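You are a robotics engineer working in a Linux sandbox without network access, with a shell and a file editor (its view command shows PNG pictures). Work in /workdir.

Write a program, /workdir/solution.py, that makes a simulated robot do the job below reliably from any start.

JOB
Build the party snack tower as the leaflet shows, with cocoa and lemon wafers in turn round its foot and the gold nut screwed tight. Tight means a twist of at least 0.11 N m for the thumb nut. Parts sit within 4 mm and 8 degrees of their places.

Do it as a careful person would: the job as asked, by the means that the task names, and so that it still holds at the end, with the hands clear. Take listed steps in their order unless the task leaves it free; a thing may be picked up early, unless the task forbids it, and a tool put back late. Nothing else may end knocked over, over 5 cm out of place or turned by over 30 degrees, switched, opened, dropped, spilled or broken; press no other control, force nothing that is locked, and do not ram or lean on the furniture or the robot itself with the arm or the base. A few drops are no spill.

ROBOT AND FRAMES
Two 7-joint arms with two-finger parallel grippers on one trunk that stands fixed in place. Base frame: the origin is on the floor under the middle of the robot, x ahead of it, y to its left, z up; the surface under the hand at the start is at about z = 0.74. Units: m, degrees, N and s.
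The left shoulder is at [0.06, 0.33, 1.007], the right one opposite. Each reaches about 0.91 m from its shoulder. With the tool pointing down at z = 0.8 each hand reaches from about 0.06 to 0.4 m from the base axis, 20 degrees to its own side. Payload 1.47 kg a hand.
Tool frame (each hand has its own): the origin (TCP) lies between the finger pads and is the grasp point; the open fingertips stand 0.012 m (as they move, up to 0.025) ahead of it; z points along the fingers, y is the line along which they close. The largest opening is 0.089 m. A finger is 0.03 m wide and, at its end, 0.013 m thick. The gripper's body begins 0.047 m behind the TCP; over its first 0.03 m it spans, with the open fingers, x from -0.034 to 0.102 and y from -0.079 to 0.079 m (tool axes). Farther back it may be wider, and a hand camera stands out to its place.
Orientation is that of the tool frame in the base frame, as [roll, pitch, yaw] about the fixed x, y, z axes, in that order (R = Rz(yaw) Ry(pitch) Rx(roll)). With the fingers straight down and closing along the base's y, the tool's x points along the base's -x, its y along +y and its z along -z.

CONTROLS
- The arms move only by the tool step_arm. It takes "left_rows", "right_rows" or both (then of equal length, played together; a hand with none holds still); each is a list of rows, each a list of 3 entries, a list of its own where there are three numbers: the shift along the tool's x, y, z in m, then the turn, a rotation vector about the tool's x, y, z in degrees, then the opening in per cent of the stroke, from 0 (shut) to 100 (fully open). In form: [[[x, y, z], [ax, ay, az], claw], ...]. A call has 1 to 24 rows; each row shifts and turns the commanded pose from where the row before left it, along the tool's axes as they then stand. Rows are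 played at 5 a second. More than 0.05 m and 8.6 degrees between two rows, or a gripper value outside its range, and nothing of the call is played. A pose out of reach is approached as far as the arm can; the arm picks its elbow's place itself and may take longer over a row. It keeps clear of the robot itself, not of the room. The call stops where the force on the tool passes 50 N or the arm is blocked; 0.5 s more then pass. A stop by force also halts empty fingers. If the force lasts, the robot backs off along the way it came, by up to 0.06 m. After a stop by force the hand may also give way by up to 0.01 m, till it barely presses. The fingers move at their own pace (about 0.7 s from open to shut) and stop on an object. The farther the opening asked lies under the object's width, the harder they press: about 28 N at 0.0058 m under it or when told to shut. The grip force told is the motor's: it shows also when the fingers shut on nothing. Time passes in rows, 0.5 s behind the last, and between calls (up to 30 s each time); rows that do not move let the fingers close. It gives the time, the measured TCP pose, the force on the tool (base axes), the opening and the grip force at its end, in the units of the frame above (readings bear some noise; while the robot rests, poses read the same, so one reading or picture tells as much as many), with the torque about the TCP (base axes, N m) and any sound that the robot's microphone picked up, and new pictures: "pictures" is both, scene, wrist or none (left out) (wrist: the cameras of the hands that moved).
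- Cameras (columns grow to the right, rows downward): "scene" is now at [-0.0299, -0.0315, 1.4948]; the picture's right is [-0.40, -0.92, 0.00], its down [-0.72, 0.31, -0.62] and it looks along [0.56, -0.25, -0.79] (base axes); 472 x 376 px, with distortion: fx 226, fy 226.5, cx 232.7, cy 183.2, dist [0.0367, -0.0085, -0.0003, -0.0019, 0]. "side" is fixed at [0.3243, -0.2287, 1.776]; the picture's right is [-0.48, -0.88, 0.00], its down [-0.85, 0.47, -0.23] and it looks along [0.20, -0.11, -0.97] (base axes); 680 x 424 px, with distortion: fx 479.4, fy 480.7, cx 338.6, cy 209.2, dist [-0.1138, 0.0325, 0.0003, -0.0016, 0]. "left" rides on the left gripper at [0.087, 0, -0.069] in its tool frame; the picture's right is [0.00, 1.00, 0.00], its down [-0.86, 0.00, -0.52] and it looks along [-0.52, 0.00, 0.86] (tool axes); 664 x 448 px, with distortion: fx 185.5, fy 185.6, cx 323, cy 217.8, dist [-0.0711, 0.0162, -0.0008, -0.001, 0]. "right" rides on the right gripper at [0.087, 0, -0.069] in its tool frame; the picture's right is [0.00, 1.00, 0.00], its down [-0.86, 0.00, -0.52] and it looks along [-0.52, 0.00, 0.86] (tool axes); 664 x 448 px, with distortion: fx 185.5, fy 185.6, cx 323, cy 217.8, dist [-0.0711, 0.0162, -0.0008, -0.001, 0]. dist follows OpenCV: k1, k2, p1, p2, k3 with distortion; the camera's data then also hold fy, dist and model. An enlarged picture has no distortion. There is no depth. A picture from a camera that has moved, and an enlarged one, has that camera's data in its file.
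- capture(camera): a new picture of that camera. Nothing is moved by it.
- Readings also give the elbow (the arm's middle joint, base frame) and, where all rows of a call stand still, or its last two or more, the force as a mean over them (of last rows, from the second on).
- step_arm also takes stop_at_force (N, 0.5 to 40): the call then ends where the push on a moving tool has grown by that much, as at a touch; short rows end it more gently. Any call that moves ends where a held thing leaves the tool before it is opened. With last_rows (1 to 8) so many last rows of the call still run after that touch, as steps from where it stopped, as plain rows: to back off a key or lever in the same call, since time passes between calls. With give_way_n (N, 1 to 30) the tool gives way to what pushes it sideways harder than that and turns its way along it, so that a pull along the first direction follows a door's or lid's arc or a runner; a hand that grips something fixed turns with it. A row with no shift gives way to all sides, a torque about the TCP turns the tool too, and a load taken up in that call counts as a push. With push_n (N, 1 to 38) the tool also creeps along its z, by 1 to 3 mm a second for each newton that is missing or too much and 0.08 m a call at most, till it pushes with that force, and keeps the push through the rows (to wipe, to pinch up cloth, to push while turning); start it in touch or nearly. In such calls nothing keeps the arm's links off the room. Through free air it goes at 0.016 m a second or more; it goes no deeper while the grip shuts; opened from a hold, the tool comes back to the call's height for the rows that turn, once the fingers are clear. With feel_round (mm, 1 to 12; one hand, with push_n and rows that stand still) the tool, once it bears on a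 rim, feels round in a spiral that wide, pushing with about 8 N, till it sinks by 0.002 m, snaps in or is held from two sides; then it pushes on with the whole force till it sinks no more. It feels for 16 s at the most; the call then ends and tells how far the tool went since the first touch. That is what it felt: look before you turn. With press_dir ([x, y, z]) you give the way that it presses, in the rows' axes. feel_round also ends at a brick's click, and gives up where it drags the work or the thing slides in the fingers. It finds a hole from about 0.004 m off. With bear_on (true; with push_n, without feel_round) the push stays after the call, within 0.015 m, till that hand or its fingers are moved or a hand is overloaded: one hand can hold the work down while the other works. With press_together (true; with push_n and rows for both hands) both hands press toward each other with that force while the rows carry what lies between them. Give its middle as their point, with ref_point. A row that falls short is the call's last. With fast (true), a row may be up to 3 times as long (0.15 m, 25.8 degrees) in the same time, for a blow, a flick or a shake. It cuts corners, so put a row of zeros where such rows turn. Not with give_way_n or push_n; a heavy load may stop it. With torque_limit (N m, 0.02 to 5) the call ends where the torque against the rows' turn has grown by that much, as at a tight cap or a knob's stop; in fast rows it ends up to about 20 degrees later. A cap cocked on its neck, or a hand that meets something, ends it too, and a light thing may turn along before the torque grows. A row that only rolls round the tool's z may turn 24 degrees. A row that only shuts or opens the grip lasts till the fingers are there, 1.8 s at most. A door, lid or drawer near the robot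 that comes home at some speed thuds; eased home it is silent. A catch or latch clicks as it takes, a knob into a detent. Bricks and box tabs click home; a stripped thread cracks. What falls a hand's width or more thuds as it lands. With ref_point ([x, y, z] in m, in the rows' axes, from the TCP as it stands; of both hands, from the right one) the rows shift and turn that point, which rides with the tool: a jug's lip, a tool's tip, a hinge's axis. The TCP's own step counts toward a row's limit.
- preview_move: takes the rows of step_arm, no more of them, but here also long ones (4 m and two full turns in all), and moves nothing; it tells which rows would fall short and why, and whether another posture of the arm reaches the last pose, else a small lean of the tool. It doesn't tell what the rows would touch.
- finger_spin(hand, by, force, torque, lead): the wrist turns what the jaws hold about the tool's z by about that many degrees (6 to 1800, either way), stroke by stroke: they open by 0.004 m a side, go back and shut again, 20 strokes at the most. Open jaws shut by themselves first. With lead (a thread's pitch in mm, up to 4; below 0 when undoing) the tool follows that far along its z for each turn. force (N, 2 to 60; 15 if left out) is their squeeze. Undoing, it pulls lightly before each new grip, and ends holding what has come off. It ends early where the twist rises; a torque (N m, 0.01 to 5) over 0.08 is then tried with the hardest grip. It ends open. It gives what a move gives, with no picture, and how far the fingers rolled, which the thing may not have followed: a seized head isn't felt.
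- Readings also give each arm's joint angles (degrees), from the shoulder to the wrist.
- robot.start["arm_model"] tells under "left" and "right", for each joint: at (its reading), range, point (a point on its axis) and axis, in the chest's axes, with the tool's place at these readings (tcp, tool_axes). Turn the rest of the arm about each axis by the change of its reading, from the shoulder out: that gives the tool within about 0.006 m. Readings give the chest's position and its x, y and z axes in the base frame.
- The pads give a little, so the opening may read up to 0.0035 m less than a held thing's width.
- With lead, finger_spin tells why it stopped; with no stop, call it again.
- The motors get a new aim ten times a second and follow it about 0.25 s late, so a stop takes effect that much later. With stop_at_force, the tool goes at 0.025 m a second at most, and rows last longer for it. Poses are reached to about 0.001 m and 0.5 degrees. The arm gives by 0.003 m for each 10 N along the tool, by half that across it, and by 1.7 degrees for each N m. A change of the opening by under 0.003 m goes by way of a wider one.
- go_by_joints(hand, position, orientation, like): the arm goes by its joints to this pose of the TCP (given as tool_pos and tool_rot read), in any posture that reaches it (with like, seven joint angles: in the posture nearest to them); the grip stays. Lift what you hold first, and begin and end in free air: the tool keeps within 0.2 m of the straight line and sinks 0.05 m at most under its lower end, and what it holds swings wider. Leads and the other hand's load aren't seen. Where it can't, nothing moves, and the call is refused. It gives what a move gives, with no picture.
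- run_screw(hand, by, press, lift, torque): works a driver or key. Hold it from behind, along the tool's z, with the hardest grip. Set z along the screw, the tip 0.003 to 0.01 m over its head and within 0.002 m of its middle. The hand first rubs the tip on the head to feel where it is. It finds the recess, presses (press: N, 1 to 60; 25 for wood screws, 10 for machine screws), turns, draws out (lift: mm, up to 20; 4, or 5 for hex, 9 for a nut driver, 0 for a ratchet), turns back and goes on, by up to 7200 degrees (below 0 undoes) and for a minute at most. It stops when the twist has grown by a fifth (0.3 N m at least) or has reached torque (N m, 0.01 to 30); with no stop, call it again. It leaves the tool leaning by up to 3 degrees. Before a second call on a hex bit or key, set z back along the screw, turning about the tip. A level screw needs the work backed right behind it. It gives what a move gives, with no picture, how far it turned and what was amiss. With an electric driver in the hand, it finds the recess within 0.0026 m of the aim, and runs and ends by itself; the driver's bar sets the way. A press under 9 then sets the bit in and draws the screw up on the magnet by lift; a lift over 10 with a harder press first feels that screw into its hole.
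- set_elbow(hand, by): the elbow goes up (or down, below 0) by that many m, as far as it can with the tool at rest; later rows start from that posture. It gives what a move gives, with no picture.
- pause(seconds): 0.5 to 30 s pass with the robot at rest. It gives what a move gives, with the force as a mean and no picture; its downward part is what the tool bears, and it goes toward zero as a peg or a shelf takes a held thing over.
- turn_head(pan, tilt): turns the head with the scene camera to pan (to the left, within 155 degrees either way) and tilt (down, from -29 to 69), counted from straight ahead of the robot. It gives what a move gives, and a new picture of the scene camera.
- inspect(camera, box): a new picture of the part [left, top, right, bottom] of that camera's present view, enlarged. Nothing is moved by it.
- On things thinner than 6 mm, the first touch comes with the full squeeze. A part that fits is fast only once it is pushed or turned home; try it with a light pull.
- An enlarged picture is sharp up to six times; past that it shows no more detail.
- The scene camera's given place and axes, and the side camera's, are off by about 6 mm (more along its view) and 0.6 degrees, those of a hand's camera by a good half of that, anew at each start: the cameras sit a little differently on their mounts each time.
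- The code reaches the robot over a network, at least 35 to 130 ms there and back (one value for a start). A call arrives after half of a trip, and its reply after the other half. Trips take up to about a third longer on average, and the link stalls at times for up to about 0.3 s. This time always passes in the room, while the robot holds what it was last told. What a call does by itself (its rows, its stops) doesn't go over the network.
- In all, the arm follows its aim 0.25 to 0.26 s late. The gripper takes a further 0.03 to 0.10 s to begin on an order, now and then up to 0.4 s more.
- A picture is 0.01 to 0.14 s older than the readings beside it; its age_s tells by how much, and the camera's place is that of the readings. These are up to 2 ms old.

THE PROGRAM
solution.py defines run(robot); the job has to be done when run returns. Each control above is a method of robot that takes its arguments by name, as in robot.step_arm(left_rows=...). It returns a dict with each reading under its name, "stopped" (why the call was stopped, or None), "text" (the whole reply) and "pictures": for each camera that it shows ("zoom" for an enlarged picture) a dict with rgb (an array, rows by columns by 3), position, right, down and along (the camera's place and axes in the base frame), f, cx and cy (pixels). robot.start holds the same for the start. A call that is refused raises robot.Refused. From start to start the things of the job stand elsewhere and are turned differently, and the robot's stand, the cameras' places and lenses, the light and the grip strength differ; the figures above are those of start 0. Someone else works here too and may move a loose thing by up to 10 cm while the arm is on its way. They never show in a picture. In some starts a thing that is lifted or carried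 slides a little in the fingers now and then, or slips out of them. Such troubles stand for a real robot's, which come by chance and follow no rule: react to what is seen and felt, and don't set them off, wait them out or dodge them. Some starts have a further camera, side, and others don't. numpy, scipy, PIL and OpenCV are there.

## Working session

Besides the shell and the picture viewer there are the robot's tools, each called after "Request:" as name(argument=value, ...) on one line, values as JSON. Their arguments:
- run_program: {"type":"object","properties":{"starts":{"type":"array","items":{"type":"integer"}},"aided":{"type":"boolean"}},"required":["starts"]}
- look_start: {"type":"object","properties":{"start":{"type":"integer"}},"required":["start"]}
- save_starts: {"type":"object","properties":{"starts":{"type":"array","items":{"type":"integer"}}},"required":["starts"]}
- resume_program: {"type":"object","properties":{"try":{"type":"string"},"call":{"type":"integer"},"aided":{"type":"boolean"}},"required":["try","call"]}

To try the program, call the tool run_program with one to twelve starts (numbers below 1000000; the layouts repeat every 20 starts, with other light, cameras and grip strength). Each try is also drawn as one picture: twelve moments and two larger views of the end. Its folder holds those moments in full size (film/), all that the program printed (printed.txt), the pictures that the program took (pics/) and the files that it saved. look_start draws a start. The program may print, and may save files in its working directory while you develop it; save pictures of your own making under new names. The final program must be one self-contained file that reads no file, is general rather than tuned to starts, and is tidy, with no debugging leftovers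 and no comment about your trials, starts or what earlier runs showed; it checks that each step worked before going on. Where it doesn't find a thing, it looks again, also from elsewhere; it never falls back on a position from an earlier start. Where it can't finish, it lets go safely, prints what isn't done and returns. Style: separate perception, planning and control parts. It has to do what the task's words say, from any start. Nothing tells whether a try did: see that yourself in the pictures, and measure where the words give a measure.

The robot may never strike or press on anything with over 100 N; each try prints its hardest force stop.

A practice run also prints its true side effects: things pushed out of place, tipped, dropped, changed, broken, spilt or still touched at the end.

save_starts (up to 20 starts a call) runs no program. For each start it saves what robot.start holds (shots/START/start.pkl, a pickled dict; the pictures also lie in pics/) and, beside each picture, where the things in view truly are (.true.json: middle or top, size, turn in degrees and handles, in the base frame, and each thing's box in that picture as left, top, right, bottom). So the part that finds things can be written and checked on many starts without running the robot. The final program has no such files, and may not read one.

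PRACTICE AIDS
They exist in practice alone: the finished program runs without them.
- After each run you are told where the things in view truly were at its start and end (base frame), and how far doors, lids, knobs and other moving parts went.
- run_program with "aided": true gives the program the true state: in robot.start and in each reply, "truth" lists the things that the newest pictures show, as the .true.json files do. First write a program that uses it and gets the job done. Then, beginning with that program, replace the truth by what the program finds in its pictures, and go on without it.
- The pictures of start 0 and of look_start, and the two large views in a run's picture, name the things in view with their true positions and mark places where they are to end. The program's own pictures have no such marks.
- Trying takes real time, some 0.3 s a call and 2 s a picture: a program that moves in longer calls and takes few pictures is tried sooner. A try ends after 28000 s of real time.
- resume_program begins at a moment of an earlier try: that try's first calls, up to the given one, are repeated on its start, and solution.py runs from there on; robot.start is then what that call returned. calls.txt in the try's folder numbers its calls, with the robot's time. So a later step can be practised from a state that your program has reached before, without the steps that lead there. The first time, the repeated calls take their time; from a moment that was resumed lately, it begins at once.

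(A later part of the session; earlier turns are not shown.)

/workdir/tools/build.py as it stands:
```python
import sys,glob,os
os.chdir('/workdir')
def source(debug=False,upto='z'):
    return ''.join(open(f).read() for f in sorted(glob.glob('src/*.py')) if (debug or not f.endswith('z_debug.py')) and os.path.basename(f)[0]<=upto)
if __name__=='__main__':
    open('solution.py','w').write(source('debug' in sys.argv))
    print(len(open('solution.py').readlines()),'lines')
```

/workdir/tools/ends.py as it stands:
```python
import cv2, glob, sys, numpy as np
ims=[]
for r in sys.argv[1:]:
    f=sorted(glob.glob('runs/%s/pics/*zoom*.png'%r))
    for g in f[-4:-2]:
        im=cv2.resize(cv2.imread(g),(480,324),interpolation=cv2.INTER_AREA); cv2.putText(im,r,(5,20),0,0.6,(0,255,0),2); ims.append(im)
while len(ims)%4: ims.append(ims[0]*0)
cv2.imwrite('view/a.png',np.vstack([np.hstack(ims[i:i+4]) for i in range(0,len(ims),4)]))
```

Request:
run_program(starts=[54,55,56,57,60,61,66,71])

```text
start 54: the program ran to its end; ended at 1128 s after 572 calls; force stops 0; side effects: none; picture: runs/030_start54/film.png
truly, at the start (base frame, m): tower base middle [0.395, -0.145, 0.757], turned -90.0 degrees; six-sided post middle [0.59, -0.385, 0.831], turned -90.0 degrees; cocoa wafer middle [0.365, -0.273, 0.786], turned -24.0 degrees; lemon wafer middle [0.418, -0.346, 0.786], turned 33.0 degrees; cocoa wafer middle [0.274, -0.172, 0.786], turned 95.0 degrees; lemon wafer middle [0.513, -0.559, 0.786], turned -74.0 degrees; cocoa wafer middle [0.452, -0.419, 0.786], turned -121.0 degrees; lemon wafer middle [0.444, -0.496, 0.786], turned -121.0 degrees; upper tier middle [0.577, -0.236, 0.753], turned -94.0 degrees; mint roll middle [0.466, -0.27, 0.775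], turned -65.0 degrees; mint roll middle [0.271, -0.014, 0.775], turned -165.0 degrees; mint roll middle [0.543, -0.363, 0.775], turned 147.0 degrees; mint roll middle [0.369, -0.36, 0.775], turned 95.0 degrees; mint roll middle [0.516, -0.426, 0.775], turned -59.0 degrees; mint roll middle [0.587, -0.52, 0.775], turned -35.0 degrees; large gold collar middle [0.388, 0.047, 0.757], turned -98.0 degrees
truly, at the end (base frame, m): tower base middle [0.393, -0.146, 0.757], turned -90.0 degrees; six-sided post middle [0.393, -0.146, 0.838], turned 90.0 degrees; cocoa wafer middle [0.365, -0.193, 0.798], turned 150.0 degrees; lemon wafer middle [0.339, -0.147, 0.798], turned -90.0 degrees; cocoa wafer middle [0.447, -0.146, 0.798], turned 90.0 degrees; lemon wafer middle [0.42, -0.098, 0.798], turned -30.0 degrees; cocoa wafer middle [0.366, -0.1, 0.798], turned -150.0 degrees; lemon wafer middle [0.419, -0.193, 0.798], turned -150.0 degrees; upper tier middle [0.393, -0.146, 0.9], turned 90.0 degrees; mint roll middle [0.435, -0.145, 0.927], turned 25.0 degrees; mint roll middle [0.373, -0.183, 0.927], turned 75.0 degrees; mint roll middle [0.414, -0.11, 0.927], turned 162.0 degrees; mint roll middle [0.352, -0.147, 0.927], turned 36.0 degrees; mint roll middle [0.372, -0.11, 0.927], turned 47.0 degrees; mint roll middle [0.414, -0.182, 0.927], turned -172.0 degrees; large gold collar middle [0.393, -0.146, 0.769], turned -12.0 degrees
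The tower is built and its nut is tight.

start 55: the program ran to its end; ended at 1183 s after 610 calls; force stops 0; side effects: none; picture: runs/030_start55/film.png
truly, at the start (base frame, m): tower base middle [0.329, -0.15, 0.757], turned -176.0 degrees; six-sided post middle [0.54, -0.385, 0.831], turned -90.0 degrees; cocoa wafer middle [0.461, -0.472, 0.786], turned -96.0 degrees; lemon wafer middle [0.295, -0.395, 0.786], turned 18.0 degrees; cocoa wafer middle [0.385, -0.384, 0.786], turned 21.0 degrees; lemon wafer middle [0.425, -0.534, 0.786], turned 107.0 degrees; cocoa wafer middle [0.268, -0.518, 0.786], turned -141.0 degrees; lemon wafer middle [0.27, -0.28, 0.786], turned 160.0 degrees; upper tier middle [0.535, -0.255, 0.753], turned -90.0 degrees; mint roll middle [0.36, -0.453, 0.775], turned -21.0 degrees; mint roll middle [0.484, -0.607, 0.775], turned -47.0 degrees; mint roll middle [0.392, -0.332, 0.775], turned -20.0 degrees; mint roll middle [0.577, -0.355, 0.775], turned 165.0 degrees; mint roll middle [0.311, -0.337, 0.775], turned -148.0 degrees; mint roll middle [0.495, -0.146, 0.775], turned 126.0 degrees; large gold collar middle [0.309, 0.06, 0.757], turned -63.0 degrees
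truly, at the end (base frame, m): tower base middle [0.327, -0.149, 0.757], turned -176.0 degrees; six-sided post middle [0.328, -0.149, 0.838], turned 4.0 degrees; cocoa wafer middle [0.323, -0.095, 0.798], turned -176.0 degrees; lemon wafer middle [0.331, -0.204, 0.798], turned 4.0 degrees; cocoa wafer middle [0.376, -0.174, 0.798], turned 64.0 degrees; lemon wafer middle [0.373, -0.119, 0.798], turned -56.0 degrees; cocoa wafer middle [0.282, -0.179, 0.798], turned -56.0 degrees; lemon wafer middle [0.279, -0.126, 0.798], turned -116.0 degrees; upper tier middle [0.328, -0.149, 0.9], turned -56.0 degrees; mint roll middle [0.325, -0.107, 0.927], turned 75.0 degrees; mint roll middle [0.362, -0.125, 0.927], turned 154.0 degrees; mint roll middle [0.29, -0.13, 0.927], turned -77.0 degrees; mint roll middle [0.365, -0.168, 0.927], turned -41.0 degrees; mint roll middle [0.293, -0.173, 0.927], turned 66.0 degrees; mint roll middle [0.331, -0.192, 0.927], turned 171.0 degrees; large gold collar middle [0.328, -0.15, 0.769], turned -4.0 degrees
Mishap: the lemon wafer has slipped out of the fingers.
Mishap: the large collar has slipped out of the fingers.
The tower is built and its nut is tight.

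start 56: the program ran to its end; ended at 1154 s after 584 calls; force stops 0; side effects: none; picture: runs/030_start56/film.png
truly, at the start (base frame, m): tower base middle [0.34, -0.163, 0.757], turned -93.0 degrees; six-sided post middle [0.54, -0.385, 0.831], turned -90.0 degrees; cocoa wafer middle [0.304, -0.508, 0.786], turned -9.0 degrees; lemon wafer middle [0.407, -0.495, 0.786], turned 115.0 degrees; cocoa wafer middle [0.383, -0.358, 0.786], turned 83.0 degrees; lemon wafer middle [0.237, -0.325, 0.786], turned 92.0 degrees; cocoa wafer middle [0.273, -0.452, 0.786], turned -142.0 degrees; lemon wafer middle [0.396, -0.415, 0.786], turned -97.0 degrees; upper tier middle [0.533, -0.248, 0.753], turned -85.0 degrees; mint roll middle [0.466, -0.584, 0.775], turned -78.0 degrees; mint roll middle [0.462, -0.432, 0.775], turned -93.0 degrees; mint roll middle [0.302, -0.339, 0.775], turned -171.0 degrees; mint roll middle [0.533, -0.513, 0.775], turned 93.0 degrees; mint roll middle [0.647, -0.449, 0.775], turned -89.0 degrees; mint roll middle [0.478, -0.055, 0.775], turned -35.0 degrees; large gold collar middle [0.334, 0.046, 0.757], turned -91.0 degrees
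truly, at the end (base frame, m): tower base middle [0.339, -0.161, 0.757], turned -93.0 degrees; six-sided post middle [0.339, -0.162, 0.838], turned -34.0 degrees; cocoa wafer middle [0.363, -0.21, 0.798], turned 26.0 degrees; lemon wafer middle [0.315, -0.112, 0.798], turned 27.0 degrees; cocoa wafer middle [0.286, -0.159, 0.798], turned 87.0 degrees; lemon wafer middle [0.393, -0.164, 0.798], turned 86.0 degrees; cocoa wafer middle [0.368, -0.116, 0.798], turned -34.0 degrees; lemon wafer middle [0.309, -0.207, 0.798], turned -33.0 degrees; upper tier middle [0.339, -0.162, 0.9], turned 146.0 degrees; mint roll middle [0.298, -0.159, 0.927], turned -110.0 degrees; mint roll middle [0.362, -0.127, 0.927], turned -45.0 degrees; mint roll middle [0.38, -0.165, 0.927], turned -40.0 degrees; mint roll middle [0.32, -0.124, 0.927], turned -104.0 degrees; mint roll middle [0.315, -0.196, 0.927], turned 160.0 degrees; mint roll middle [0.358, -0.199, 0.927], turned -130.0 degrees; large gold collar middle [0.339, -0.161, 0.769], turned -67.0 degrees
The tower is built and its nut is tight.

start 57: the program ran to its end; ended at 1166 s after 587 calls; force stops 0; side effects: none; picture: runs/030_start57/film.png
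truly, at the start (base frame, m): tower base middle [0.389, -0.232, 0.757], turned -89.0 degrees; six-sided post middle [0.59, -0.435, 0.831], turned -90.0 degrees; cocoa wafer middle [0.484, -0.438, 0.786], turned -170.0 degrees; lemon wafer middle [0.621, -0.134, 0.786], turned 44.0 degrees; cocoa wafer middle [0.38, -0.454, 0.786], turned -110.0 degrees; lemon wafer middle [0.384, -0.398, 0.786], turned -162.0 degrees; cocoa wafer middle [0.597, -0.66, 0.786], turned 121.0 degrees; lemon wafer middle [0.509, -0.597, 0.786], turned -173.0 degrees; upper tier middle [0.585, -0.305, 0.753], turned -90.0 degrees; mint roll middle [0.289, -0.419, 0.775], turned 59.0 degrees; mint roll middle [0.393, -0.35, 0.775], turned 68.0 degrees; mint roll middle [0.315, -0.467, 0.775], turned -137.0 degrees; mint roll middle [0.316, -0.532, 0.775], turned 48.0 degrees; mint roll middle [0.593, -0.201, 0.775], turned 129.0 degrees; mint roll middle [0.473, -0.387, 0.775], turned 155.0 degrees; large gold collar middle [0.381, 0.024, 0.757], turned -90.0 degrees
truly, at the end (base frame, m): tower base middle [0.387, -0.233, 0.757], turned -89.0 degrees; six-sided post middle [0.387, -0.233, 0.838], turned 91.0 degrees; cocoa wafer middle [0.36, -0.28, 0.798], turned -29.0 degrees; lemon wafer middle [0.333, -0.233, 0.798], turned 91.0 degrees; cocoa wafer middle [0.441, -0.232, 0.798], turned 92.0 degrees; lemon wafer middle [0.414, -0.186, 0.798], turned 151.0 degrees; cocoa wafer middle [0.359, -0.187, 0.798], turned -150.0 degrees; lemon wafer middle [0.414, -0.279, 0.798], turned -149.0 degrees; upper tier middle [0.387, -0.233, 0.9], turned 150.0 degrees; mint roll middle [0.407, -0.27, 0.927], turned 134.0 degrees; mint roll middle [0.345, -0.234, 0.927], turned 124.0 degrees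; mint roll middle [0.407, -0.197, 0.927], turned 28.0 degrees; mint roll middle [0.366, -0.269, 0.927], turned 109.0 degrees; mint roll middle [0.429, -0.233, 0.927], turned 99.0 degrees; mint roll middle [0.366, -0.197, 0.927], turned 64.0 degrees; large gold collar middle [0.387, -0.234, 0.769], turned -153.0 degrees
The tower is built and its nut is tight.

start 60: the program ran to its end; ended at 1213 s after 615 calls; force stops 0; side effects: none; picture: runs/030_start60/film.png
truly, at the start (base frame, m): tower base middle [0.504, -0.238, 0.757], turned -87.0 degrees; six-sided post middle [0.69, -0.485, 0.831], turned -90.0 degrees; cocoa wafer middle [0.5, -0.391, 0.786], turned 31.0 degrees; lemon wafer middle [0.447, -0.552, 0.786], turned -171.0 degrees; cocoa wafer middle [0.477, -0.48, 0.786], turned -154.0 degrees; lemon wafer middle [0.403, -0.64, 0.786], turned -67.0 degrees; cocoa wafer middle [0.605, -0.468, 0.786], turned -10.0 degrees; lemon wafer middle [0.732, -0.522, 0.786], turned -75.0 degrees; upper tier middle [0.674, -0.372, 0.753], turned -90.0 degrees; mint roll middle [0.389, -0.589, 0.775], turned 173.0 degrees; mint roll middle [0.728, -0.183, 0.775], turned -74.0 degrees; mint roll middle [0.678, -0.256, 0.775], turned 145.0 degrees; mint roll middle [0.485, -0.623, 0.775], turned -52.0 degrees; mint roll middle [0.694, -0.619, 0.775], turned -68.0 degrees; mint roll middle [0.51, -0.528, 0.775], turned -37.0 degrees; large gold collar middle [0.479, -0.045, 0.757], turned -82.0 degrees
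truly, at the end (base frame, m): tower base middle [0.502, -0.237, 0.757], turned -88.0 degrees; six-sided post middle [0.502, -0.237, 0.838], turned -28.0 degrees; cocoa wafer middle [0.527, -0.189, 0.798], turned 152.0 degrees; lemon wafer middle [0.474, -0.191, 0.798], turned -148.0 degrees; cocoa wafer middle [0.531, -0.283, 0.798], turned 32.0 degrees; lemon wafer middle [0.476, -0.284, 0.798], turned -28.0 degrees; cocoa wafer middle [0.448, -0.24, 0.798], turned -88.0 degrees; lemon wafer middle [0.556, -0.234, 0.798], turned 92.0 degrees; upper tier middle [0.501, -0.237, 0.9], turned -28.0 degrees; mint roll middle [0.524, -0.273, 0.927], turned -95.0 degrees; mint roll middle [0.482, -0.273, 0.927], turned -28.0 degrees; mint roll middle [0.48, -0.201, 0.927], turned 87.0 degrees; mint roll middle [0.521, -0.2, 0.927], turned 9.0 degrees; mint roll middle [0.543, -0.235, 0.927], turned 159.0 degrees; mint roll middle [0.459, -0.238, 0.927], turned 116.0 degrees; large gold collar middle [0.502, -0.238, 0.769], turned -52.0 degrees
The tower is built and its nut is tight.

start 61: the program ran to its end; ended at 1208 s after 616 calls; force stops 0; side effects: none; picture: runs/030_start61/film.png
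truly, at the start (base frame, m): tower base middle [0.374, -0.204, 0.757], turned -89.0 degrees; six-sided post middle [0.59, -0.435, 0.831], turned -90.0 degrees; cocoa wafer middle [0.377, -0.472, 0.786], turned -156.0 degrees; lemon wafer middle [0.455, -0.519, 0.786], turned -26.0 degrees; cocoa wafer middle [0.334, -0.348, 0.786], turned 123.0 degrees; lemon wafer middle [0.452, -0.346, 0.786], turned 113.0 degrees; cocoa wafer middle [0.34, -0.577, 0.786], turned -33.0 degrees; lemon wafer middle [0.502, -0.425, 0.786], turned 124.0 degrees; upper tier middle [0.584, -0.243, 0.753], turned -90.0 degrees; mint roll middle [0.354, -0.402, 0.775], turned 174.0 degrees; mint roll middle [0.3, -0.418, 0.775], turned -144.0 degrees; mint roll middle [0.541, -0.489, 0.775], turned 68.0 degrees; mint roll middle [0.401, -0.406, 0.775], turned -67.0 degrees; mint roll middle [0.567, -0.635, 0.775], turned 9.0 degrees; mint roll middle [0.497, -0.369, 0.775], turned 66.0 degrees; large gold collar middle [0.359, 0.011, 0.757], turned 64.0 degrees
truly, at the end (base frame, m): tower base middle [0.372, -0.204, 0.757], turned -89.0 degrees; six-sided post middle [0.372, -0.204, 0.838], turned 91.0 degrees; cocoa wafer middle [0.344, -0.158, 0.798], turned 31.0 degrees; lemon wafer middle [0.4, -0.25, 0.798], turned 31.0 degrees; cocoa wafer middle [0.345, -0.251, 0.798], turned 151.0 degrees; lemon wafer middle [0.399, -0.157, 0.798], turned -29.0 degrees; cocoa wafer middle [0.427, -0.203, 0.798], turned -89.0 degrees; lemon wafer middle [0.318, -0.206, 0.798], turned 91.0 degrees; upper tier middle [0.372, -0.204, 0.9], turned -89.0 degrees; mint roll middle [0.414, -0.203, 0.927], turned -35.0 degrees; mint roll middle [0.351, -0.168, 0.927], turned 37.0 degrees; mint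 roll middle [0.394, -0.241, 0.927], turned -35.0 degrees; mint roll middle [0.352, -0.241, 0.927], turned 22.0 degrees; mint roll middle [0.392, -0.167, 0.927], turned -110.0 degrees; mint roll middle [0.33, -0.205, 0.927], turned 22.0 degrees; large gold collar middle [0.372, -0.204, 0.769], turned 76.0 degrees
Mishap: things have been moved.
Mishap: the hand met something on its way to the large collar.
The tower is built and its nut is tight.

start 66: the program ran to its end; ended at 1275 s after 620 calls; force stops 0; side effects: none; picture: runs/030_start66/film.png
truly, at the start (base frame, m): tower base middle [0.521, -0.245, 0.757], turned -86.0 degrees; six-sided post middle [0.74, -0.485, 0.831], turned -90.0 degrees; cocoa wafer middle [0.712, -0.621, 0.786], turned 175.0 degrees; lemon wafer middle [0.764, -0.251, 0.786], turned 176.0 degrees; cocoa wafer middle [0.457, -0.372, 0.786], turned -85.0 degrees; lemon wafer middle [0.526, -0.557, 0.786], turned 128.0 degrees; cocoa wafer middle [0.58, -0.455, 0.786], turned 143.0 degrees; lemon wafer middle [0.618, -0.543, 0.786], turned -50.0 degrees; upper tier middle [0.707, -0.389, 0.753], turned -91.0 degrees; mint roll middle [0.797, -0.565, 0.775], turned -74.0 degrees; mint roll middle [0.705, -0.558, 0.775], turned 171.0 degrees; mint roll middle [0.506, -0.382, 0.775], turned 34.0 degrees; mint roll middle [0.454, -0.468, 0.775], turned 139.0 degrees; mint roll middle [0.559, -0.629, 0.775], turned -161.0 degrees; mint roll middle [0.866, -0.596, 0.775], turned -94.0 degrees; large gold collar middle [0.541, -0.043, 0.757], turned -82.0 degrees
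truly, at the end (base frame, m): tower base middle [0.52, -0.245, 0.757], turned -86.0 degrees; six-sided post middle [0.52, -0.245, 0.838], turned -26.0 degrees; cocoa wafer middle [0.551, -0.29, 0.798], turned 34.0 degrees; lemon wafer middle [0.575, -0.241, 0.798], turned -86.0 degrees; cocoa wafer middle [0.467, -0.249, 0.798], turned -86.0 degrees; lemon wafer middle [0.491, -0.201, 0.798], turned -146.0 degrees; cocoa wafer middle [0.544, -0.197, 0.798], turned -26.0 degrees; lemon wafer middle [0.497, -0.293, 0.798], turned 154.0 degrees; upper tier middle [0.52, -0.245, 0.9], turned 94.0 degrees; mint roll middle [0.501, -0.283, 0.927], turned 34.0 degrees; mint roll middle [0.497, -0.21, 0.927], turned 81.0 degrees; mint roll middle [0.543, -0.28, 0.927], turned 112.0 degrees; mint roll middle [0.539, -0.207, 0.927], turned -173.0 degrees; mint roll middle [0.478, -0.248, 0.927], turned 23.0 degrees; mint roll middle [0.561, -0.242, 0.927], turned -9.0 degrees; large gold collar middle [0.521, -0.245, 0.769], turned -52.0 degrees
Mishap: the large collar does not go in.
The tower is built and its nut is tight.

start 71: the program ran to its end; ended at 1277 s after 627 calls; force stops 0; side effects: none; picture: runs/030_start71/film.png
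truly, at the start (base frame, m): tower base middle [0.513, -0.157, 0.757], turned -90.0 degrees; six-sided post middle [0.69, -0.385, 0.831], turned -90.0 degrees; cocoa wafer middle [0.478, -0.487, 0.786], turned -69.0 degrees; lemon wafer middle [0.529, -0.28, 0.786], turned -4.0 degrees; cocoa wafer middle [0.593, -0.381, 0.786], turned 9.0 degrees; lemon wafer middle [0.494, -0.326, 0.786], turned 149.0 degrees; cocoa wafer middle [0.421, -0.344, 0.786], turned -136.0 degrees; lemon wafer middle [0.486, -0.39, 0.786], turned 172.0 degrees; upper tier middle [0.678, -0.25, 0.753], turned 90.0 degrees; mint roll middle [0.622, -0.448, 0.775], turned 133.0 degrees; mint roll middle [0.41, -0.529, 0.775], turned -73.0 degrees; mint roll middle [0.65, -0.587, 0.775], turned -100.0 degrees; mint roll middle [0.722, -0.508, 0.775], turned 148.0 degrees; mint roll middle [0.585, -0.54, 0.775], turned 21.0 degrees; mint roll middle [0.539, -0.49, 0.775], turned 149.0 degrees; large gold collar middle [0.466, 0.058, 0.757], turned -92.0 degrees
truly, at the end (base frame, m): tower base middle [0.511, -0.158, 0.757], turned -90.0 degrees; six-sided post middle [0.511, -0.158, 0.838], turned 90.0 degrees; cocoa wafer middle [0.565, -0.157, 0.798], turned 91.0 degrees; lemon wafer middle [0.538, -0.205, 0.798], turned 30.0 degrees; cocoa wafer middle [0.484, -0.112, 0.798], turned 31.0 degrees; lemon wafer middle [0.457, -0.158, 0.798], turned -89.0 degrees; cocoa wafer middle [0.484, -0.206, 0.798], turned 150.0 degrees; lemon wafer middle [0.537, -0.111, 0.798], turned -30.0 degrees; upper tier middle [0.511, -0.158, 0.9], turned -149.0 degrees; mint roll middle [0.553, -0.157, 0.927], turned -66.0 degrees; mint roll middle [0.491, -0.195, 0.927], turned -12.0 degrees;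 mint roll middle [0.532, -0.121, 0.927], turned -69.0 degrees; mint roll middle [0.469, -0.159, 0.927], turned -168.0 degrees; mint roll middle [0.49, -0.122, 0.927], turned 113.0 degrees; mint roll middle [0.532, -0.195, 0.927], turned -92.0 degrees; large gold collar middle [0.51, -0.158, 0.769], turned -8.0 degrees
Mishap: the large collar does not go in.
Mishap: the large collar does not go in.
The tower is built and its nut is tight.
```

```bash
cd /workdir; cp solution.py dev/solution_030.py; cp -r src src_030; python3 tools/ends.py $(ls runs | grep ^030_); ls runs/030_start71; grep -n "stop" runs/030_start71/calls.txt | head -5; head -5 runs/030_start71/calls.txt | cut -c1-300
```

```text
calls.txt
film
film.png
pics
printed.txt
solution.py
1 2.1 s go_by_joints
2 5.7 s go_by_joints
3 6.8 s pause
4 6.9 s inspect
5 10.5 s go_by_joints
```

View /workdir/view/a.png

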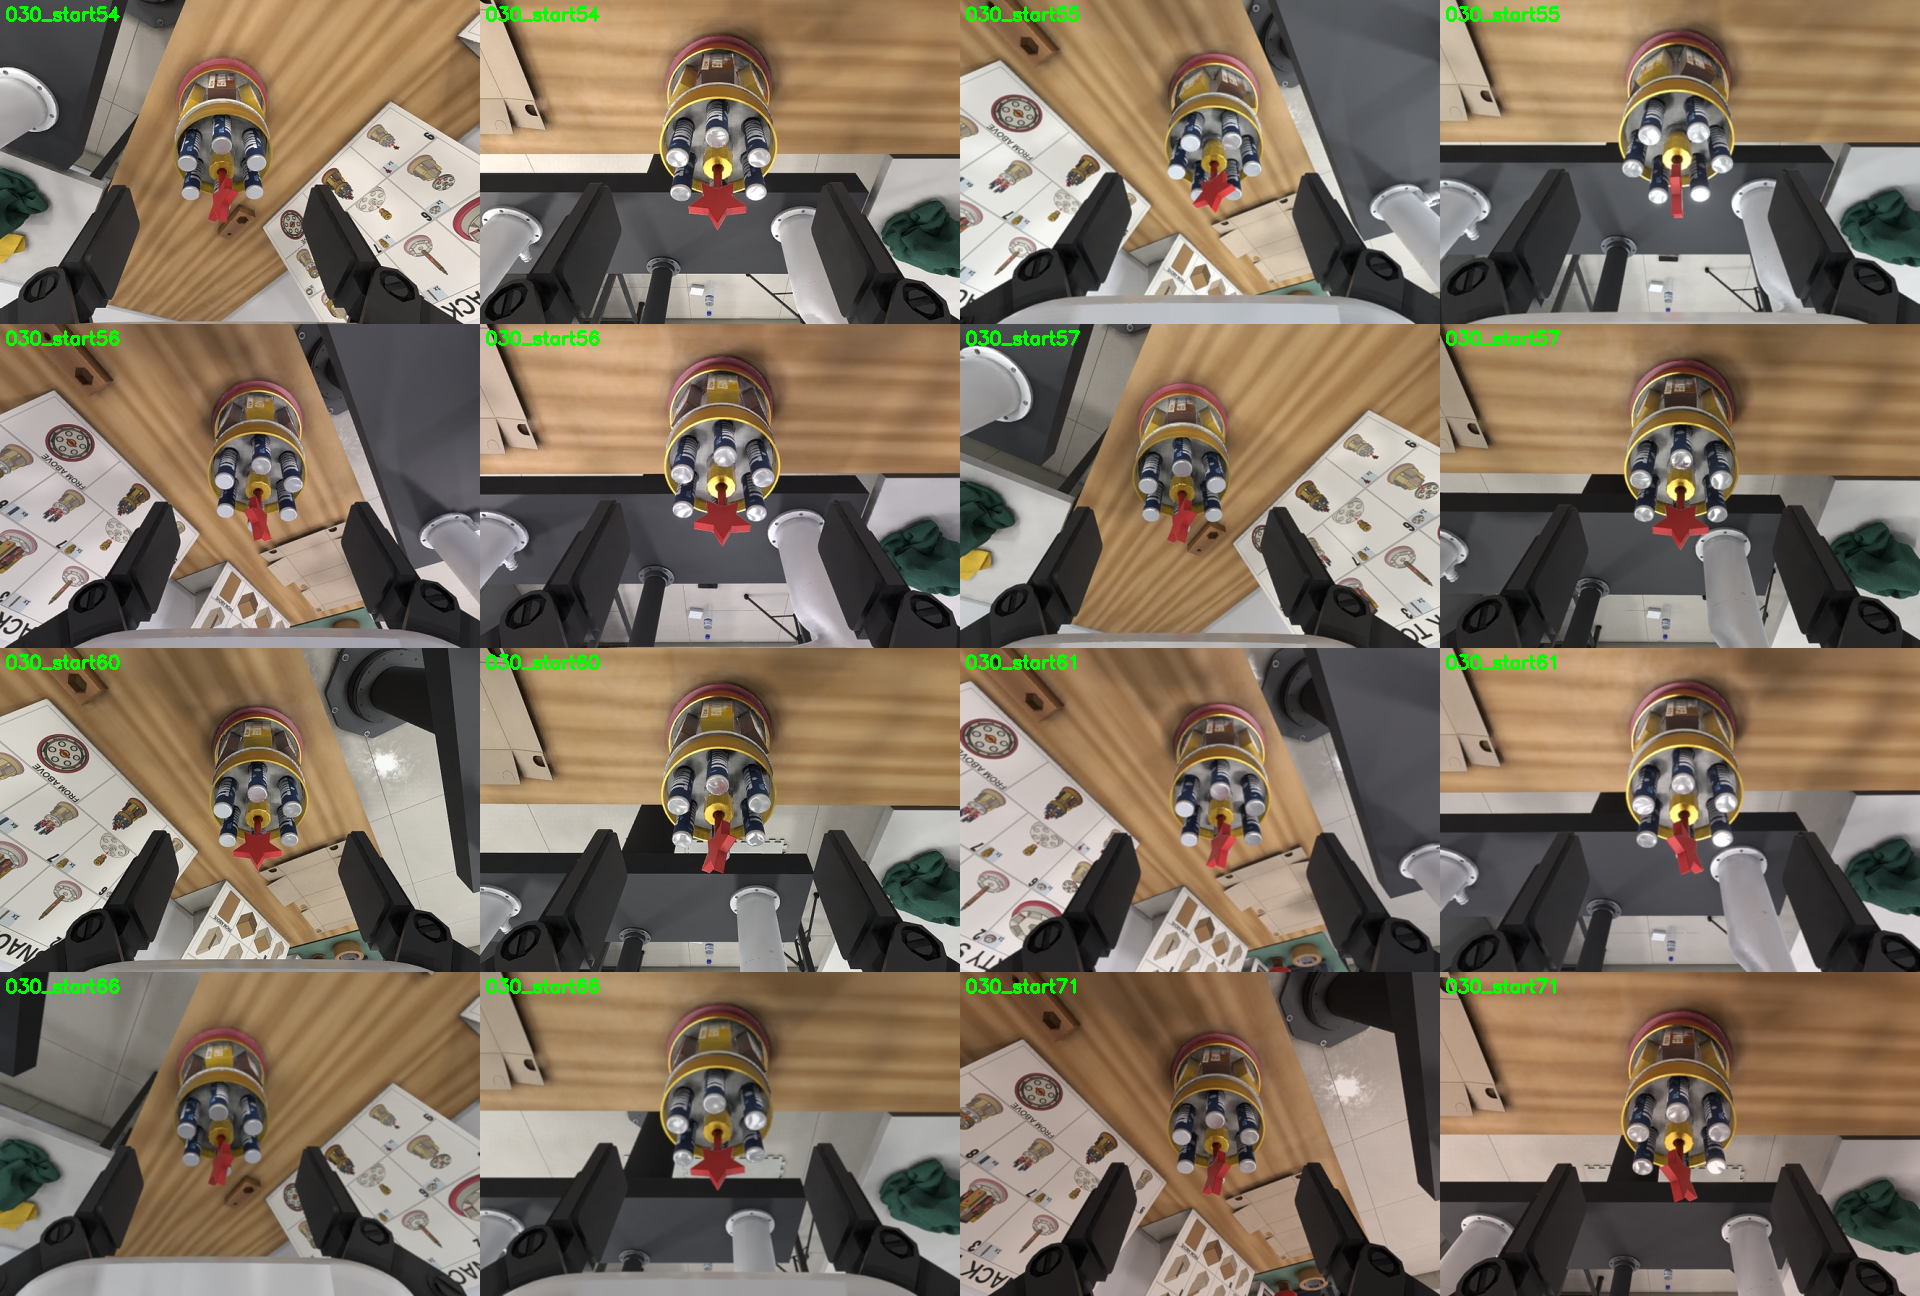

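```bash
cd /workdir; echo '{"steps": 3}' > dev/cfg.json; python3 tools/build.py debug
```

```text
2059 lines
```

Request:
run_program(starts=[61,66,71])

```text
start 61: the program ran to its end; ended at 464 s after 261 calls; force stops 0; side effects: none; picture: runs/031_start61/film.png
truly, at the start (base frame, m): tower base middle [0.374, -0.204, 0.757], turned -89.0 degrees; six-sided post middle [0.59, -0.435, 0.831], turned -90.0 degrees; cocoa wafer middle [0.377, -0.472, 0.786], turned -156.0 degrees; lemon wafer middle [0.455, -0.519, 0.786], turned -26.0 degrees; cocoa wafer middle [0.334, -0.348, 0.786], turned 123.0 degrees; lemon wafer middle [0.452, -0.346, 0.786], turned 113.0 degrees; cocoa wafer middle [0.34, -0.577, 0.786], turned -33.0 degrees; lemon wafer middle [0.502, -0.425, 0.786], turned 124.0 degrees; upper tier middle [0.584, -0.243, 0.753], turned -90.0 degrees; mint roll middle [0.354, -0.402, 0.775], turned 174.0 degrees; mint roll middle [0.3, -0.418, 0.775], turned -144.0 degrees; mint roll middle [0.541, -0.489, 0.775], turned 68.0 degrees; mint roll middle [0.401, -0.406, 0.775], turned -67.0 degrees; mint roll middle [0.567, -0.635, 0.775], turned 9.0 degrees; mint roll middle [0.497, -0.369, 0.775], turned 66.0 degrees; large gold collar middle [0.359, 0.011, 0.757], turned 64.0 degrees
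truly, at the end (base frame, m): tower base middle [0.372, -0.203, 0.757], turned -89.0 degrees; six-sided post middle [0.372, -0.203, 0.838], turned -29.0 degrees; cocoa wafer middle [0.399, -0.155, 0.798], turned -29.0 degrees; lemon wafer middle [0.344, -0.157, 0.798], turned -149.0 degrees; cocoa wafer middle [0.319, -0.204, 0.798], turned -89.0 degrees; lemon wafer middle [0.345, -0.25, 0.798], turned 151.0 degrees; cocoa wafer middle [0.4, -0.25, 0.798], turned -149.0 degrees; lemon wafer middle [0.427, -0.202, 0.798], turned -89.0 degrees; upper tier middle [0.584, -0.243, 0.753], turned -90.0 degrees; mint roll middle [0.354, -0.402, 0.775], turned 174.0 degrees; mint roll middle [0.3, -0.418, 0.775], turned -144.0 degrees; mint roll middle [0.541, -0.489, 0.775], turned 68.0 degrees; mint roll middle [0.401, -0.406, 0.775], turned -67.0 degrees; mint roll middle [0.567, -0.635, 0.775], turned 9.0 degrees; mint roll middle [0.497, -0.369, 0.775], turned 66.0 degrees; large gold collar middle [0.373, -0.203, 0.769], turned 89.0 degrees

start 66: the program ran to its end; ended at 492 s after 265 calls; force stops 0; side effects: none; picture: runs/031_start66/film.png
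truly, at the start (base frame, m): tower base middle [0.521, -0.245, 0.757], turned -86.0 degrees; six-sided post middle [0.74, -0.485, 0.831], turned -90.0 degrees; cocoa wafer middle [0.712, -0.621, 0.786], turned 175.0 degrees; lemon wafer middle [0.764, -0.251, 0.786], turned 176.0 degrees; cocoa wafer middle [0.457, -0.372, 0.786], turned -85.0 degrees; lemon wafer middle [0.526, -0.557, 0.786], turned 128.0 degrees; cocoa wafer middle [0.58, -0.455, 0.786], turned 143.0 degrees; lemon wafer middle [0.618, -0.543, 0.786], turned -50.0 degrees; upper tier middle [0.707, -0.389, 0.753], turned -91.0 degrees; mint roll middle [0.797, -0.565, 0.775], turned -74.0 degrees; mint roll middle [0.705, -0.558, 0.775], turned 171.0 degrees; mint roll middle [0.506, -0.382, 0.775], turned 34.0 degrees; mint roll middle [0.454, -0.468, 0.775], turned 139.0 degrees; mint roll middle [0.559, -0.629, 0.775], turned -161.0 degrees; mint roll middle [0.866, -0.596, 0.775], turned -94.0 degrees; large gold collar middle [0.541, -0.043, 0.757], turned -82.0 degrees
truly, at the end (base frame, m): tower base middle [0.52, -0.246, 0.757], turned -86.0 degrees; six-sided post middle [0.52, -0.246, 0.838], turned 34.0 degrees; cocoa wafer middle [0.574, -0.243, 0.798], turned 94.0 degrees; lemon wafer middle [0.466, -0.249, 0.798], turned 94.0 degrees; cocoa wafer middle [0.496, -0.295, 0.798], turned -26.0 degrees; lemon wafer middle [0.549, -0.291, 0.798], turned 34.0 degrees; cocoa wafer middle [0.49, -0.201, 0.798], turned 34.0 degrees; lemon wafer middle [0.543, -0.197, 0.798], turned -26.0 degrees; upper tier middle [0.707, -0.389, 0.753], turned -91.0 degrees; mint roll middle [0.797, -0.565, 0.775], turned -74.0 degrees; mint roll middle [0.705, -0.558, 0.775], turned 171.0 degrees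; mint roll middle [0.506, -0.382, 0.775], turned 34.0 degrees; mint roll middle [0.454, -0.468, 0.775], turned 139.0 degrees; mint roll middle [0.559, -0.629, 0.775], turned -161.0 degrees; mint roll middle [0.866, -0.596, 0.775], turned -94.0 degrees; large gold collar middle [0.52, -0.246, 0.769], turned -141.0 degrees

start 71: the program ran to its end; ended at 503 s after 287 calls; force stops 0; side effects: none; picture: runs/031_start71/film.png
truly, at the start (base frame, m): tower base middle [0.513, -0.157, 0.757], turned -90.0 degrees; six-sided post middle [0.69, -0.385, 0.831], turned -90.0 degrees; cocoa wafer middle [0.478, -0.487, 0.786], turned -69.0 degrees; lemon wafer middle [0.529, -0.28, 0.786], turned -4.0 degrees; cocoa wafer middle [0.593, -0.381, 0.786], turned 9.0 degrees; lemon wafer middle [0.494, -0.326, 0.786], turned 149.0 degrees; cocoa wafer middle [0.421, -0.344, 0.786], turned -136.0 degrees; lemon wafer middle [0.486, -0.39, 0.786], turned 172.0 degrees; upper tier middle [0.678, -0.25, 0.753], turned 90.0 degrees; mint roll middle [0.622, -0.448, 0.775], turned 133.0 degrees; mint roll middle [0.41, -0.529, 0.775], turned -73.0 degrees; mint roll middle [0.65, -0.587, 0.775], turned -100.0 degrees; mint roll middle [0.722, -0.508, 0.775], turned 148.0 degrees; mint roll middle [0.585, -0.54, 0.775], turned 21.0 degrees; mint roll middle [0.539, -0.49, 0.775], turned 149.0 degrees; large gold collar middle [0.466, 0.058, 0.757], turned -92.0 degrees
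truly, at the end (base frame, m): tower base middle [0.511, -0.157, 0.757], turned -90.0 degrees; six-sided post middle [0.511, -0.157, 0.838], turned -30.0 degrees; cocoa wafer middle [0.457, -0.156, 0.798], turned -90.0 degrees; lemon wafer middle [0.485, -0.203, 0.798], turned -29.0 degrees; cocoa wafer middle [0.538, -0.109, 0.798], turned -29.0 degrees; lemon wafer middle [0.484, -0.11, 0.798], turned -150.0 degrees; cocoa wafer middle [0.538, -0.204, 0.798], turned -150.0 degrees; lemon wafer middle [0.565, -0.156, 0.798], turned -90.0 degrees; upper tier middle [0.678, -0.25, 0.753], turned 90.0 degrees; mint roll middle [0.622, -0.448, 0.775], turned 133.0 degrees; mint roll middle [0.41, -0.529, 0.775], turned -73.0 degrees; mint roll middle [0.65, -0.587, 0.775], turned -100.0 degrees; mint roll middle [0.722, -0.508, 0.775], turned 148.0 degrees; mint roll middle [0.585, -0.54, 0.775], turned 21.0 degrees; mint roll middle [0.539, -0.49, 0.775], turned 149.0 degrees; large gold collar middle [0.51, -0.157, 0.769], turned 146.0 degrees
Mishap: things have been moved.
```

```bash
cd /workdir; cp dev/solution_030.py solution.py; for r in 031_start61 031_start66 031_start71; do echo == $r; awk '/PICK large/{f=1} f' runs/$r/log.txt | grep -vE 'pause|go_by|look #' | cut -c1-170 | head -32; done; ls runs/030_start71/pics | head -8;  sed -n 215,300p runs/030_start71/calls.txt | awk '{printf "%s:%s:%s ",$1,$2,substr($4,1,4)}'
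```

```text
== 031_start61
PICK large collar (359.0 10.5 739.3 y1.1 t0.0) tool (404.8 -49.9 782.4 y31.1 t161.0) w 0.002 True
  #231 t411 step_7 z0.9959 e[0.2 1.5 -0.1] r[-0.0 0.1 -0.1] F[-0.2, -0.6, 0.0] Tz-0.03 w0.0473 
  #233 t415 step_6 z0.8737 e[0.0 0.8 0.1] r[0.1 -0.1 -0.1] F[-0.7, 0.1, -0.2] Tz-0.01 w0.0467 
  #234 t416 step_1 z0.8738 e[0.0 0.8 0.2] r[0.1 -0.1 -0.1] F[0.0, 0.4, 0.1] Tz-0.01 w0.0150 
   check lar:75(0.6) sma:--(0.0)
  #237 t419 step_1 z0.8738 e[0.7 0.6 0.0] r[0.1 -0.1 -0.1] F[0.2, 0.3, -0.4] Tz0.01 w0.0150 
  #238 t423 step_19 z0.7827 e[1.8 -0.6 0.3] r[0.1 -0.2 -0.1] F[-0.4, -0.1, -0.3] Tz-0.01 w0.0150 
  #239 t424 step_1 z0.7829 e[1.7 -0.5 0.5] r[-0.2 0.1 0.1] F[0.2, -0.8, -0.2] Tz0.01 w0.0035 
STATE 239 t424
  #240 t428 step_16 z0.9739 e[-0.4 -0.6 1.5] r[-0.2 0.1 0.0] F[-0.6, 0.0, -0.5] Tz0.03 w0.0035 
  #242 t432 step_6 z0.9980 e[0.2 0.7 -0.3] r[-0.1 -0.0 0.3] F[-0.7, 0.1, -0.4] Tz0.00 w0.0035 
   load 82 moved [2.4 -0.2 -1.8] [-1.7 0.2 -1.5]
   tower 56 (373.5 -204.3 739.4 y-29.3 t0.0) moved [0.3 -1.0 0.8] lean [-0.0 -0.1 1.1]
  #245 t438 step_5 z1.0500 e[0.6 -1.0 1.7] r[0.3 0.0 -0.2] F[-0.7, 0.9, -0.4] Tz-0.02 w0.0035 
  #247 t442 step_11 z0.8819 e[0.3 0.6 0.3] r[0.1 0.1 0.1] F[0.1, -0.2, -0.2] Tz0.02 w0.0035 
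   load 78 moved [0.4 -0.2 0.5] [-0.1 -0.1 -0.2]
   tower 53 (373.3 -204.3 738.8 y-29.2 t0.0) moved [-0.2 0.1 0.2] lean [-0.0 -0.1 1.1]
SEAT (373.3 -204.3 750.8 y27.1 t0.0) tool (440.7 -237.3 795.6 y58.9 t161.0)
  #250 t446 step_2 z0.8818 e[0.2 -0.6 0.2] r[-0.1 -0.3 -0.2] F[0.5, 0.1, -0.2] Tz0.01 w0.0035 
  #252 t450 step_13 z0.8553 e[-0.6 1.9 -1.3] r[0.1 0.2 0.2] F[2.2, 0.0, -0.2] Tz0.00 w0.0035 
  #253 t452 step_7 z0.8422 e[-0.8 0.8 -1.4] r[0.1 0.1 0.2] F[-0.1, 0.1, 0.1] Tz0.01 w0.0035 
INSERT large collar True calls 4 [0.4 0.7 46.7]
  #254 t453 step_1 z0.8423 e[-0.4 0.7 -1.3] r[0.0 0.2 0.2] F[-1.1, 0.0, 0.6] Tz-0.03 w0.0066 
  #255 t457 step_14 z0.9515 e[-1.8 2.2 -2.1] r[0.0 0.2 0.2] F[-0.6, 0.9, 0.2] Tz-0.03 w0.0066 
   tower 56 (372.1 -202.9 739.2 y-28.9 t0.0) moved [-1.2 1.4 0.6] lean [-0.1 0.0 1.5]
   fits large collar 74 59 55 42 36 35 22 22 9 (372.1 -203.0 751.2 y-28.9 t0.3)
EXAM large collar True [0.0 -0.0 -0.1] tilt 0.3
  #259 t463 step_1 z1.0235 e[-0.0 -0.2 -0.5] r[-0.1 0.0 -0.0] F[0.5, 1.1, -0.4] Tz0.01 w0.0889 
END t464
== 031_start66
PICK large collar (541.4 -43.1 739.2 y0.7 t0.0) tool (532.5 32.1 782.4 y-179.3 t161.0) w 0.002 True
  #235 t437 step_6 z0.8747 e[-1.1 -0.6 0.7] r[-0.0 -0.0 -0.1] F[-0.3, -0.4, 0.6] Tz0.00 w0.0471 
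  #236 t438 step_1 z0.8748 e[-1.1 -0.4 0.8] r[-0.0 -0.0 -0.1] F[-0.2, 0.3, -0.1] Tz0.01 w0.0154 
   check lar:79(0.8) sma:69(1.8)
  #239 t440 step_1 z0.8750 e[-0.1 0.1 0.2] r[-0.0 -0.0 -0.1] F[-0.9, 0.1, -0.1] Tz0.01 w0.0154 
  #240 t445 step_19 z0.7823 e[0.5 -0.1 -0.1] r[0.1 -0.0 -0.1] F[0.4, 0.4, 0.7] Tz0.02 w0.0154 
  #241 t446 step_1 z0.7823 e[0.5 -0.2 -0.1] r[-0.0 -0.0 -0.1] F[-0.6, 0.3, -0.4] Tz-0.02 w0.0037 
STATE 241 t446
  #242 t448 step_7 z0.8609 e[0.2 -0.1 -1.5] r[-0.0 -0.0 -0.1] F[0.1, -0.3, -0.1] Tz0.04 w0.0037 
  #244 t457 step_24 z1.0324 e[-0.5 -0.2 0.4] r[-0.0 0.1 -0.1] F[0.2, 0.1, -0.1] Tz0.01 w0.0037 
  #245 t459 step_7 z0.9982 e[-1.1 0.3 0.1] r[-0.0 0.1 -0.1] F[-0.3, 1.0, 0.3] Tz-0.02 w0.0037 
   load 77 moved [0.4 0.3 -3.0] [-2.4 0.1 -0.2]
   tower 53 (521.5 -245.4 739.2 y33.6 t0.0) moved [0.7 -0.2 0.2] lean [0.2 -0.3 0.4]
  #248 t464 step_3 z1.0230 e[0.6 0.6 -0.4] r[0.0 0.0 0.0] F[0.4, -0.3, -1.0] Tz0.01 w0.0037 
  #250 t469 step_16 z0.8816 e[-0.8 -0.5 1.1] r[0.0 -0.0 -0.1] F[1.0, -0.4, 0.1] Tz0.05 w0.0037 
   load 73 moved [0.1 -0.3 -0.0] [-0.0 -0.1 -0.1]
   tower 53 (521.7 -245.2 739.7 y33.8 t0.0) moved [0.1 0.2 0.6] lean [0.2 -0.1 0.3]
SEAT (521.7 -245.2 751.7 y-58.7 t0.0) tool (580.8 -200.8 795.0 y121.5 t160.9)
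  #253 t474 step_3 z0.8799 e[0.8 0.0 -1.1] r[0.1 0.1 0.2] F[0.4, 0.3, -0.1] Tz-0.03 w0.0037 
  #255 t478 step_12 z0.8559 e[0.3 0.5 -0.1] r[-0.2 0.1 -0.4] F[-0.6, 0.2, 0.2] Tz0.01 w0.0037 
  #256 t480 step_7 z0.8430 e[0.9 0.8 -0.0] r[-0.2 0.1 -0.3] F[0.9, 0.7, -0.3] Tz-0.02 w0.0037 
INSERT large collar True calls 4 [0.1 2.1 47.9]
  #257 t481 step_1 z0.8429 e[0.1 0.2 -0.1] r[-0.4 0.1 -0.3] F[0.5, -0.5, 0.3] Tz-0.04 w0.0055 
  #258 t484 step_14 z0.9527 e[0.6 -1.0 -0.3] r[-0.4 0.1 -0.3] F[0.1, -0.3, 0.5] Tz0.01 w0.0055 
   tower 56 (520.5 -245.8 739.5 y33.9 t0.0) moved [-1.2 -0.7 0.5] lean [0.5 -0.3 0.1]
   fits large collar 82 60 55 48 37 34 12 7 3 (520.9 -246.1 751.5 y33.7 t0.2)
EXAM large collar True [0.2 -0.4 -0.0] tilt 0.2
  #262 t490 step_1 z1.0264 e[-0.2 0.3 0.7] r[-0.1 0.2 -0.1] F[0.7, -0.4, -0.2] Tz0.01 w0.0888 
END t492
== 031_start71
PICK large collar (466.6 57.6 739.6 y0.3 t0.0) tool (458.2 132.8 782.8 y-179.7 t161.0) w 0.002 True
  #259 t453 step_10 z1.0269 e[-1.4 0.8 1.9] r[0.0 0.0 0.0] F[0.5, 0.0, 0.0] Tz0.00 w0.0468 
  #261 t456 step_1 z0.8745 e[0.1 -0.3 0.0] r[-0.0 -0.0 -0.1] F[-1.3, -0.1, -0.1] Tz0.00 w0.0148 
   check lar:79(0.6) nut:73(0.7)
  #264 t459 step_1 z0.8742 e[-0.2 0.1 -0.3] r[0.1 -0.0 -0.1] F[-0.4, -0.4, 0.5] Tz0.00 w0.0148 
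  #265 t464 step_19 z0.7821 e[-0.2 0.6 -0.7] r[-0.0 -0.0 -0.1] F[0.2, 0.6, 0.4] Tz-0.02 w0.0148 
  #266 t464 step_1 z0.7820 e[-0.2 0.6 -0.8] r[-0.0 -0.0 -0.1] F[0.3, -0.4, -1.3] Tz0.01 w0.0037 
STATE 266 t464
  #267 t470 step_21 z1.0223 e[-1.1 -0.3 -0.5] r[-0.0 0.1 -0.1] F[0.4, -0.3, 0.6] Tz0.00 w0.0037 
   load 82 moved [2.4 0.8 -2.5] [-2.0 0.2 -1.5]
   tower 58 (513.1 -157.6 739.8 y-29.6 t0.0) moved [-0.3 -0.3 0.3] lean [0.1 0.1 -0.3]
  #271 t476 step_5 z1.0468 e[-1.0 -1.3 -0.5] r[0.0 0.0 0.0] F[0.1, -0.4, 0.0] Tz0.00 w0.0037 
  #273 t480 step_11 z0.8799 e[-0.3 -0.5 -0.5] r[-0.1 -0.2 0.1] F[0.6, -0.3, 0.4] Tz0.00 w0.0037 
   load 83 moved [-0.1 -0.3 -0.3] [-0.1 0.1 0.0]
   tower 57 (513.0 -157.5 739.7 y-29.6 t0.0) moved [-0.1 0.1 0.2] lean [0.2 0.1 0.0]
SEAT (513.0 -157.5 751.7 y-122.4 t0.0) tool (579.1 -190.5 794.1 y59.1 t161.1)
  #276 t485 step_2 z0.8807 e[0.3 0.4 0.6] r[0.2 0.3 0.1] F[0.0, 0.3, 0.5] Tz0.00 w0.0037 
  #278 t489 step_13 z0.8543 e[-0.4 0.3 -0.8] r[-0.1 -0.3 -0.3] F[0.3, -1.0, -0.5] Tz-0.01 w0.0037 
  #279 t491 step_7 z0.8417 e[0.4 0.6 -0.4] r[-0.1 -0.3 -0.3] F[0.6, -0.2, 0.9] Tz0.00 w0.0037 
INSERT large collar True calls 4 [-0.1 0.9 47.6]
  #280 t492 step_1 z0.8418 e[-0.1 0.7 -0.3] r[-0.3 -0.2 -0.1] F[-0.1, -0.1, 0.3] Tz-0.03 w0.0064 
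  #281 t496 step_14 z0.9514 e[0.3 1.7 -0.7] r[-0.3 -0.2 -0.2] F[0.8, -0.3, 0.4] Tz0.00 w0.0064 
   tower 54 (511.3 -156.9 739.6 y-29.9 t0.0) moved [-1.7 0.5 0.2] lean [-0.5 0.5 0.2]
   fits large collar 84 56 54 52 49 39 24 12 11 (510.5 -156.8 751.7 y-29.8 t0.2)
EXAM large collar True [-0.7 -0.3 0.1] tilt 0.2
  #285 t502 step_1 z1.0249 e[-0.2 -0.4 -0.3] r[-0.1 0.2 0.1] F[-0.5, -0.6, 0.6] Tz0.01 w0.0888 
END t503
000_left.json
000_left.png
000_right.json
000_right.png
000_scene.json
000_scene.png
000_side.json
000_side.png
215:401.8:go_b 216:402.9:step 217:404.0:paus 218:404.1:insp 219:406.4:step 220:409.0:step 221:410.5:step 222:412.0:step 223:413.9:go_b 224:419.3:step 225:421.1:step 226:422.2:paus 227:422.3:insp 228:424.6:go_b 229:430.0:step 230:431.8:step 231:432.9:paus 232:433.0:insp 233:435.0:step 234:436.3:step 235:437.4:paus 236:440.2:step 237:441.4:step 238:443.9:step 239:445.0:paus 240:445.1:insp 241:448.3:go_b 242:449.5:step 243:450.6:paus 244:450.7:insp 245:452.4:step 246:456.8:step 247:458.0:step 248:460.1:step 249:462.9:go_b 250:468.4:step 251:472.0:step 252:473.1:paus 253:473.2:insp 254:476.9:step 255:478.2:go_b 256:481.0:step 257:482.1:paus 258:482.2:insp 259:486.2:step 260:487.3:paus 261:490.6:step 262:491.4:step 263:493.7:step 264:494.8:go_b 265:497.6:step 266:498.7:paus 267:498.8:insp 268:502.1:step 269:503.1:go_b 270:507.0:step 271:508.1:paus 272:508.2:insp 273:511.6:step 274:512.8:paus 275:516.0:step 276:516.8:step 277:522.5:step 278:526.2:go_b 279:529.0:step 280:530.1:paus 281:530.2:insp 282:532.5:step 283:536.0:step 284:537.3:step 285:539.3:step 286:542.4:go_b 287:543.8:step 288:544.9:paus 289:545.0:insp 290:546.6:go_b 291:547.7:paus 292:547.8:insp 293:553.1:go_b 294:554.5:step 295:555.6:paus 296:555.8:insp 297:557.2:step 298:561.6:step 299:562.7:step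 300:565.5:step 
```

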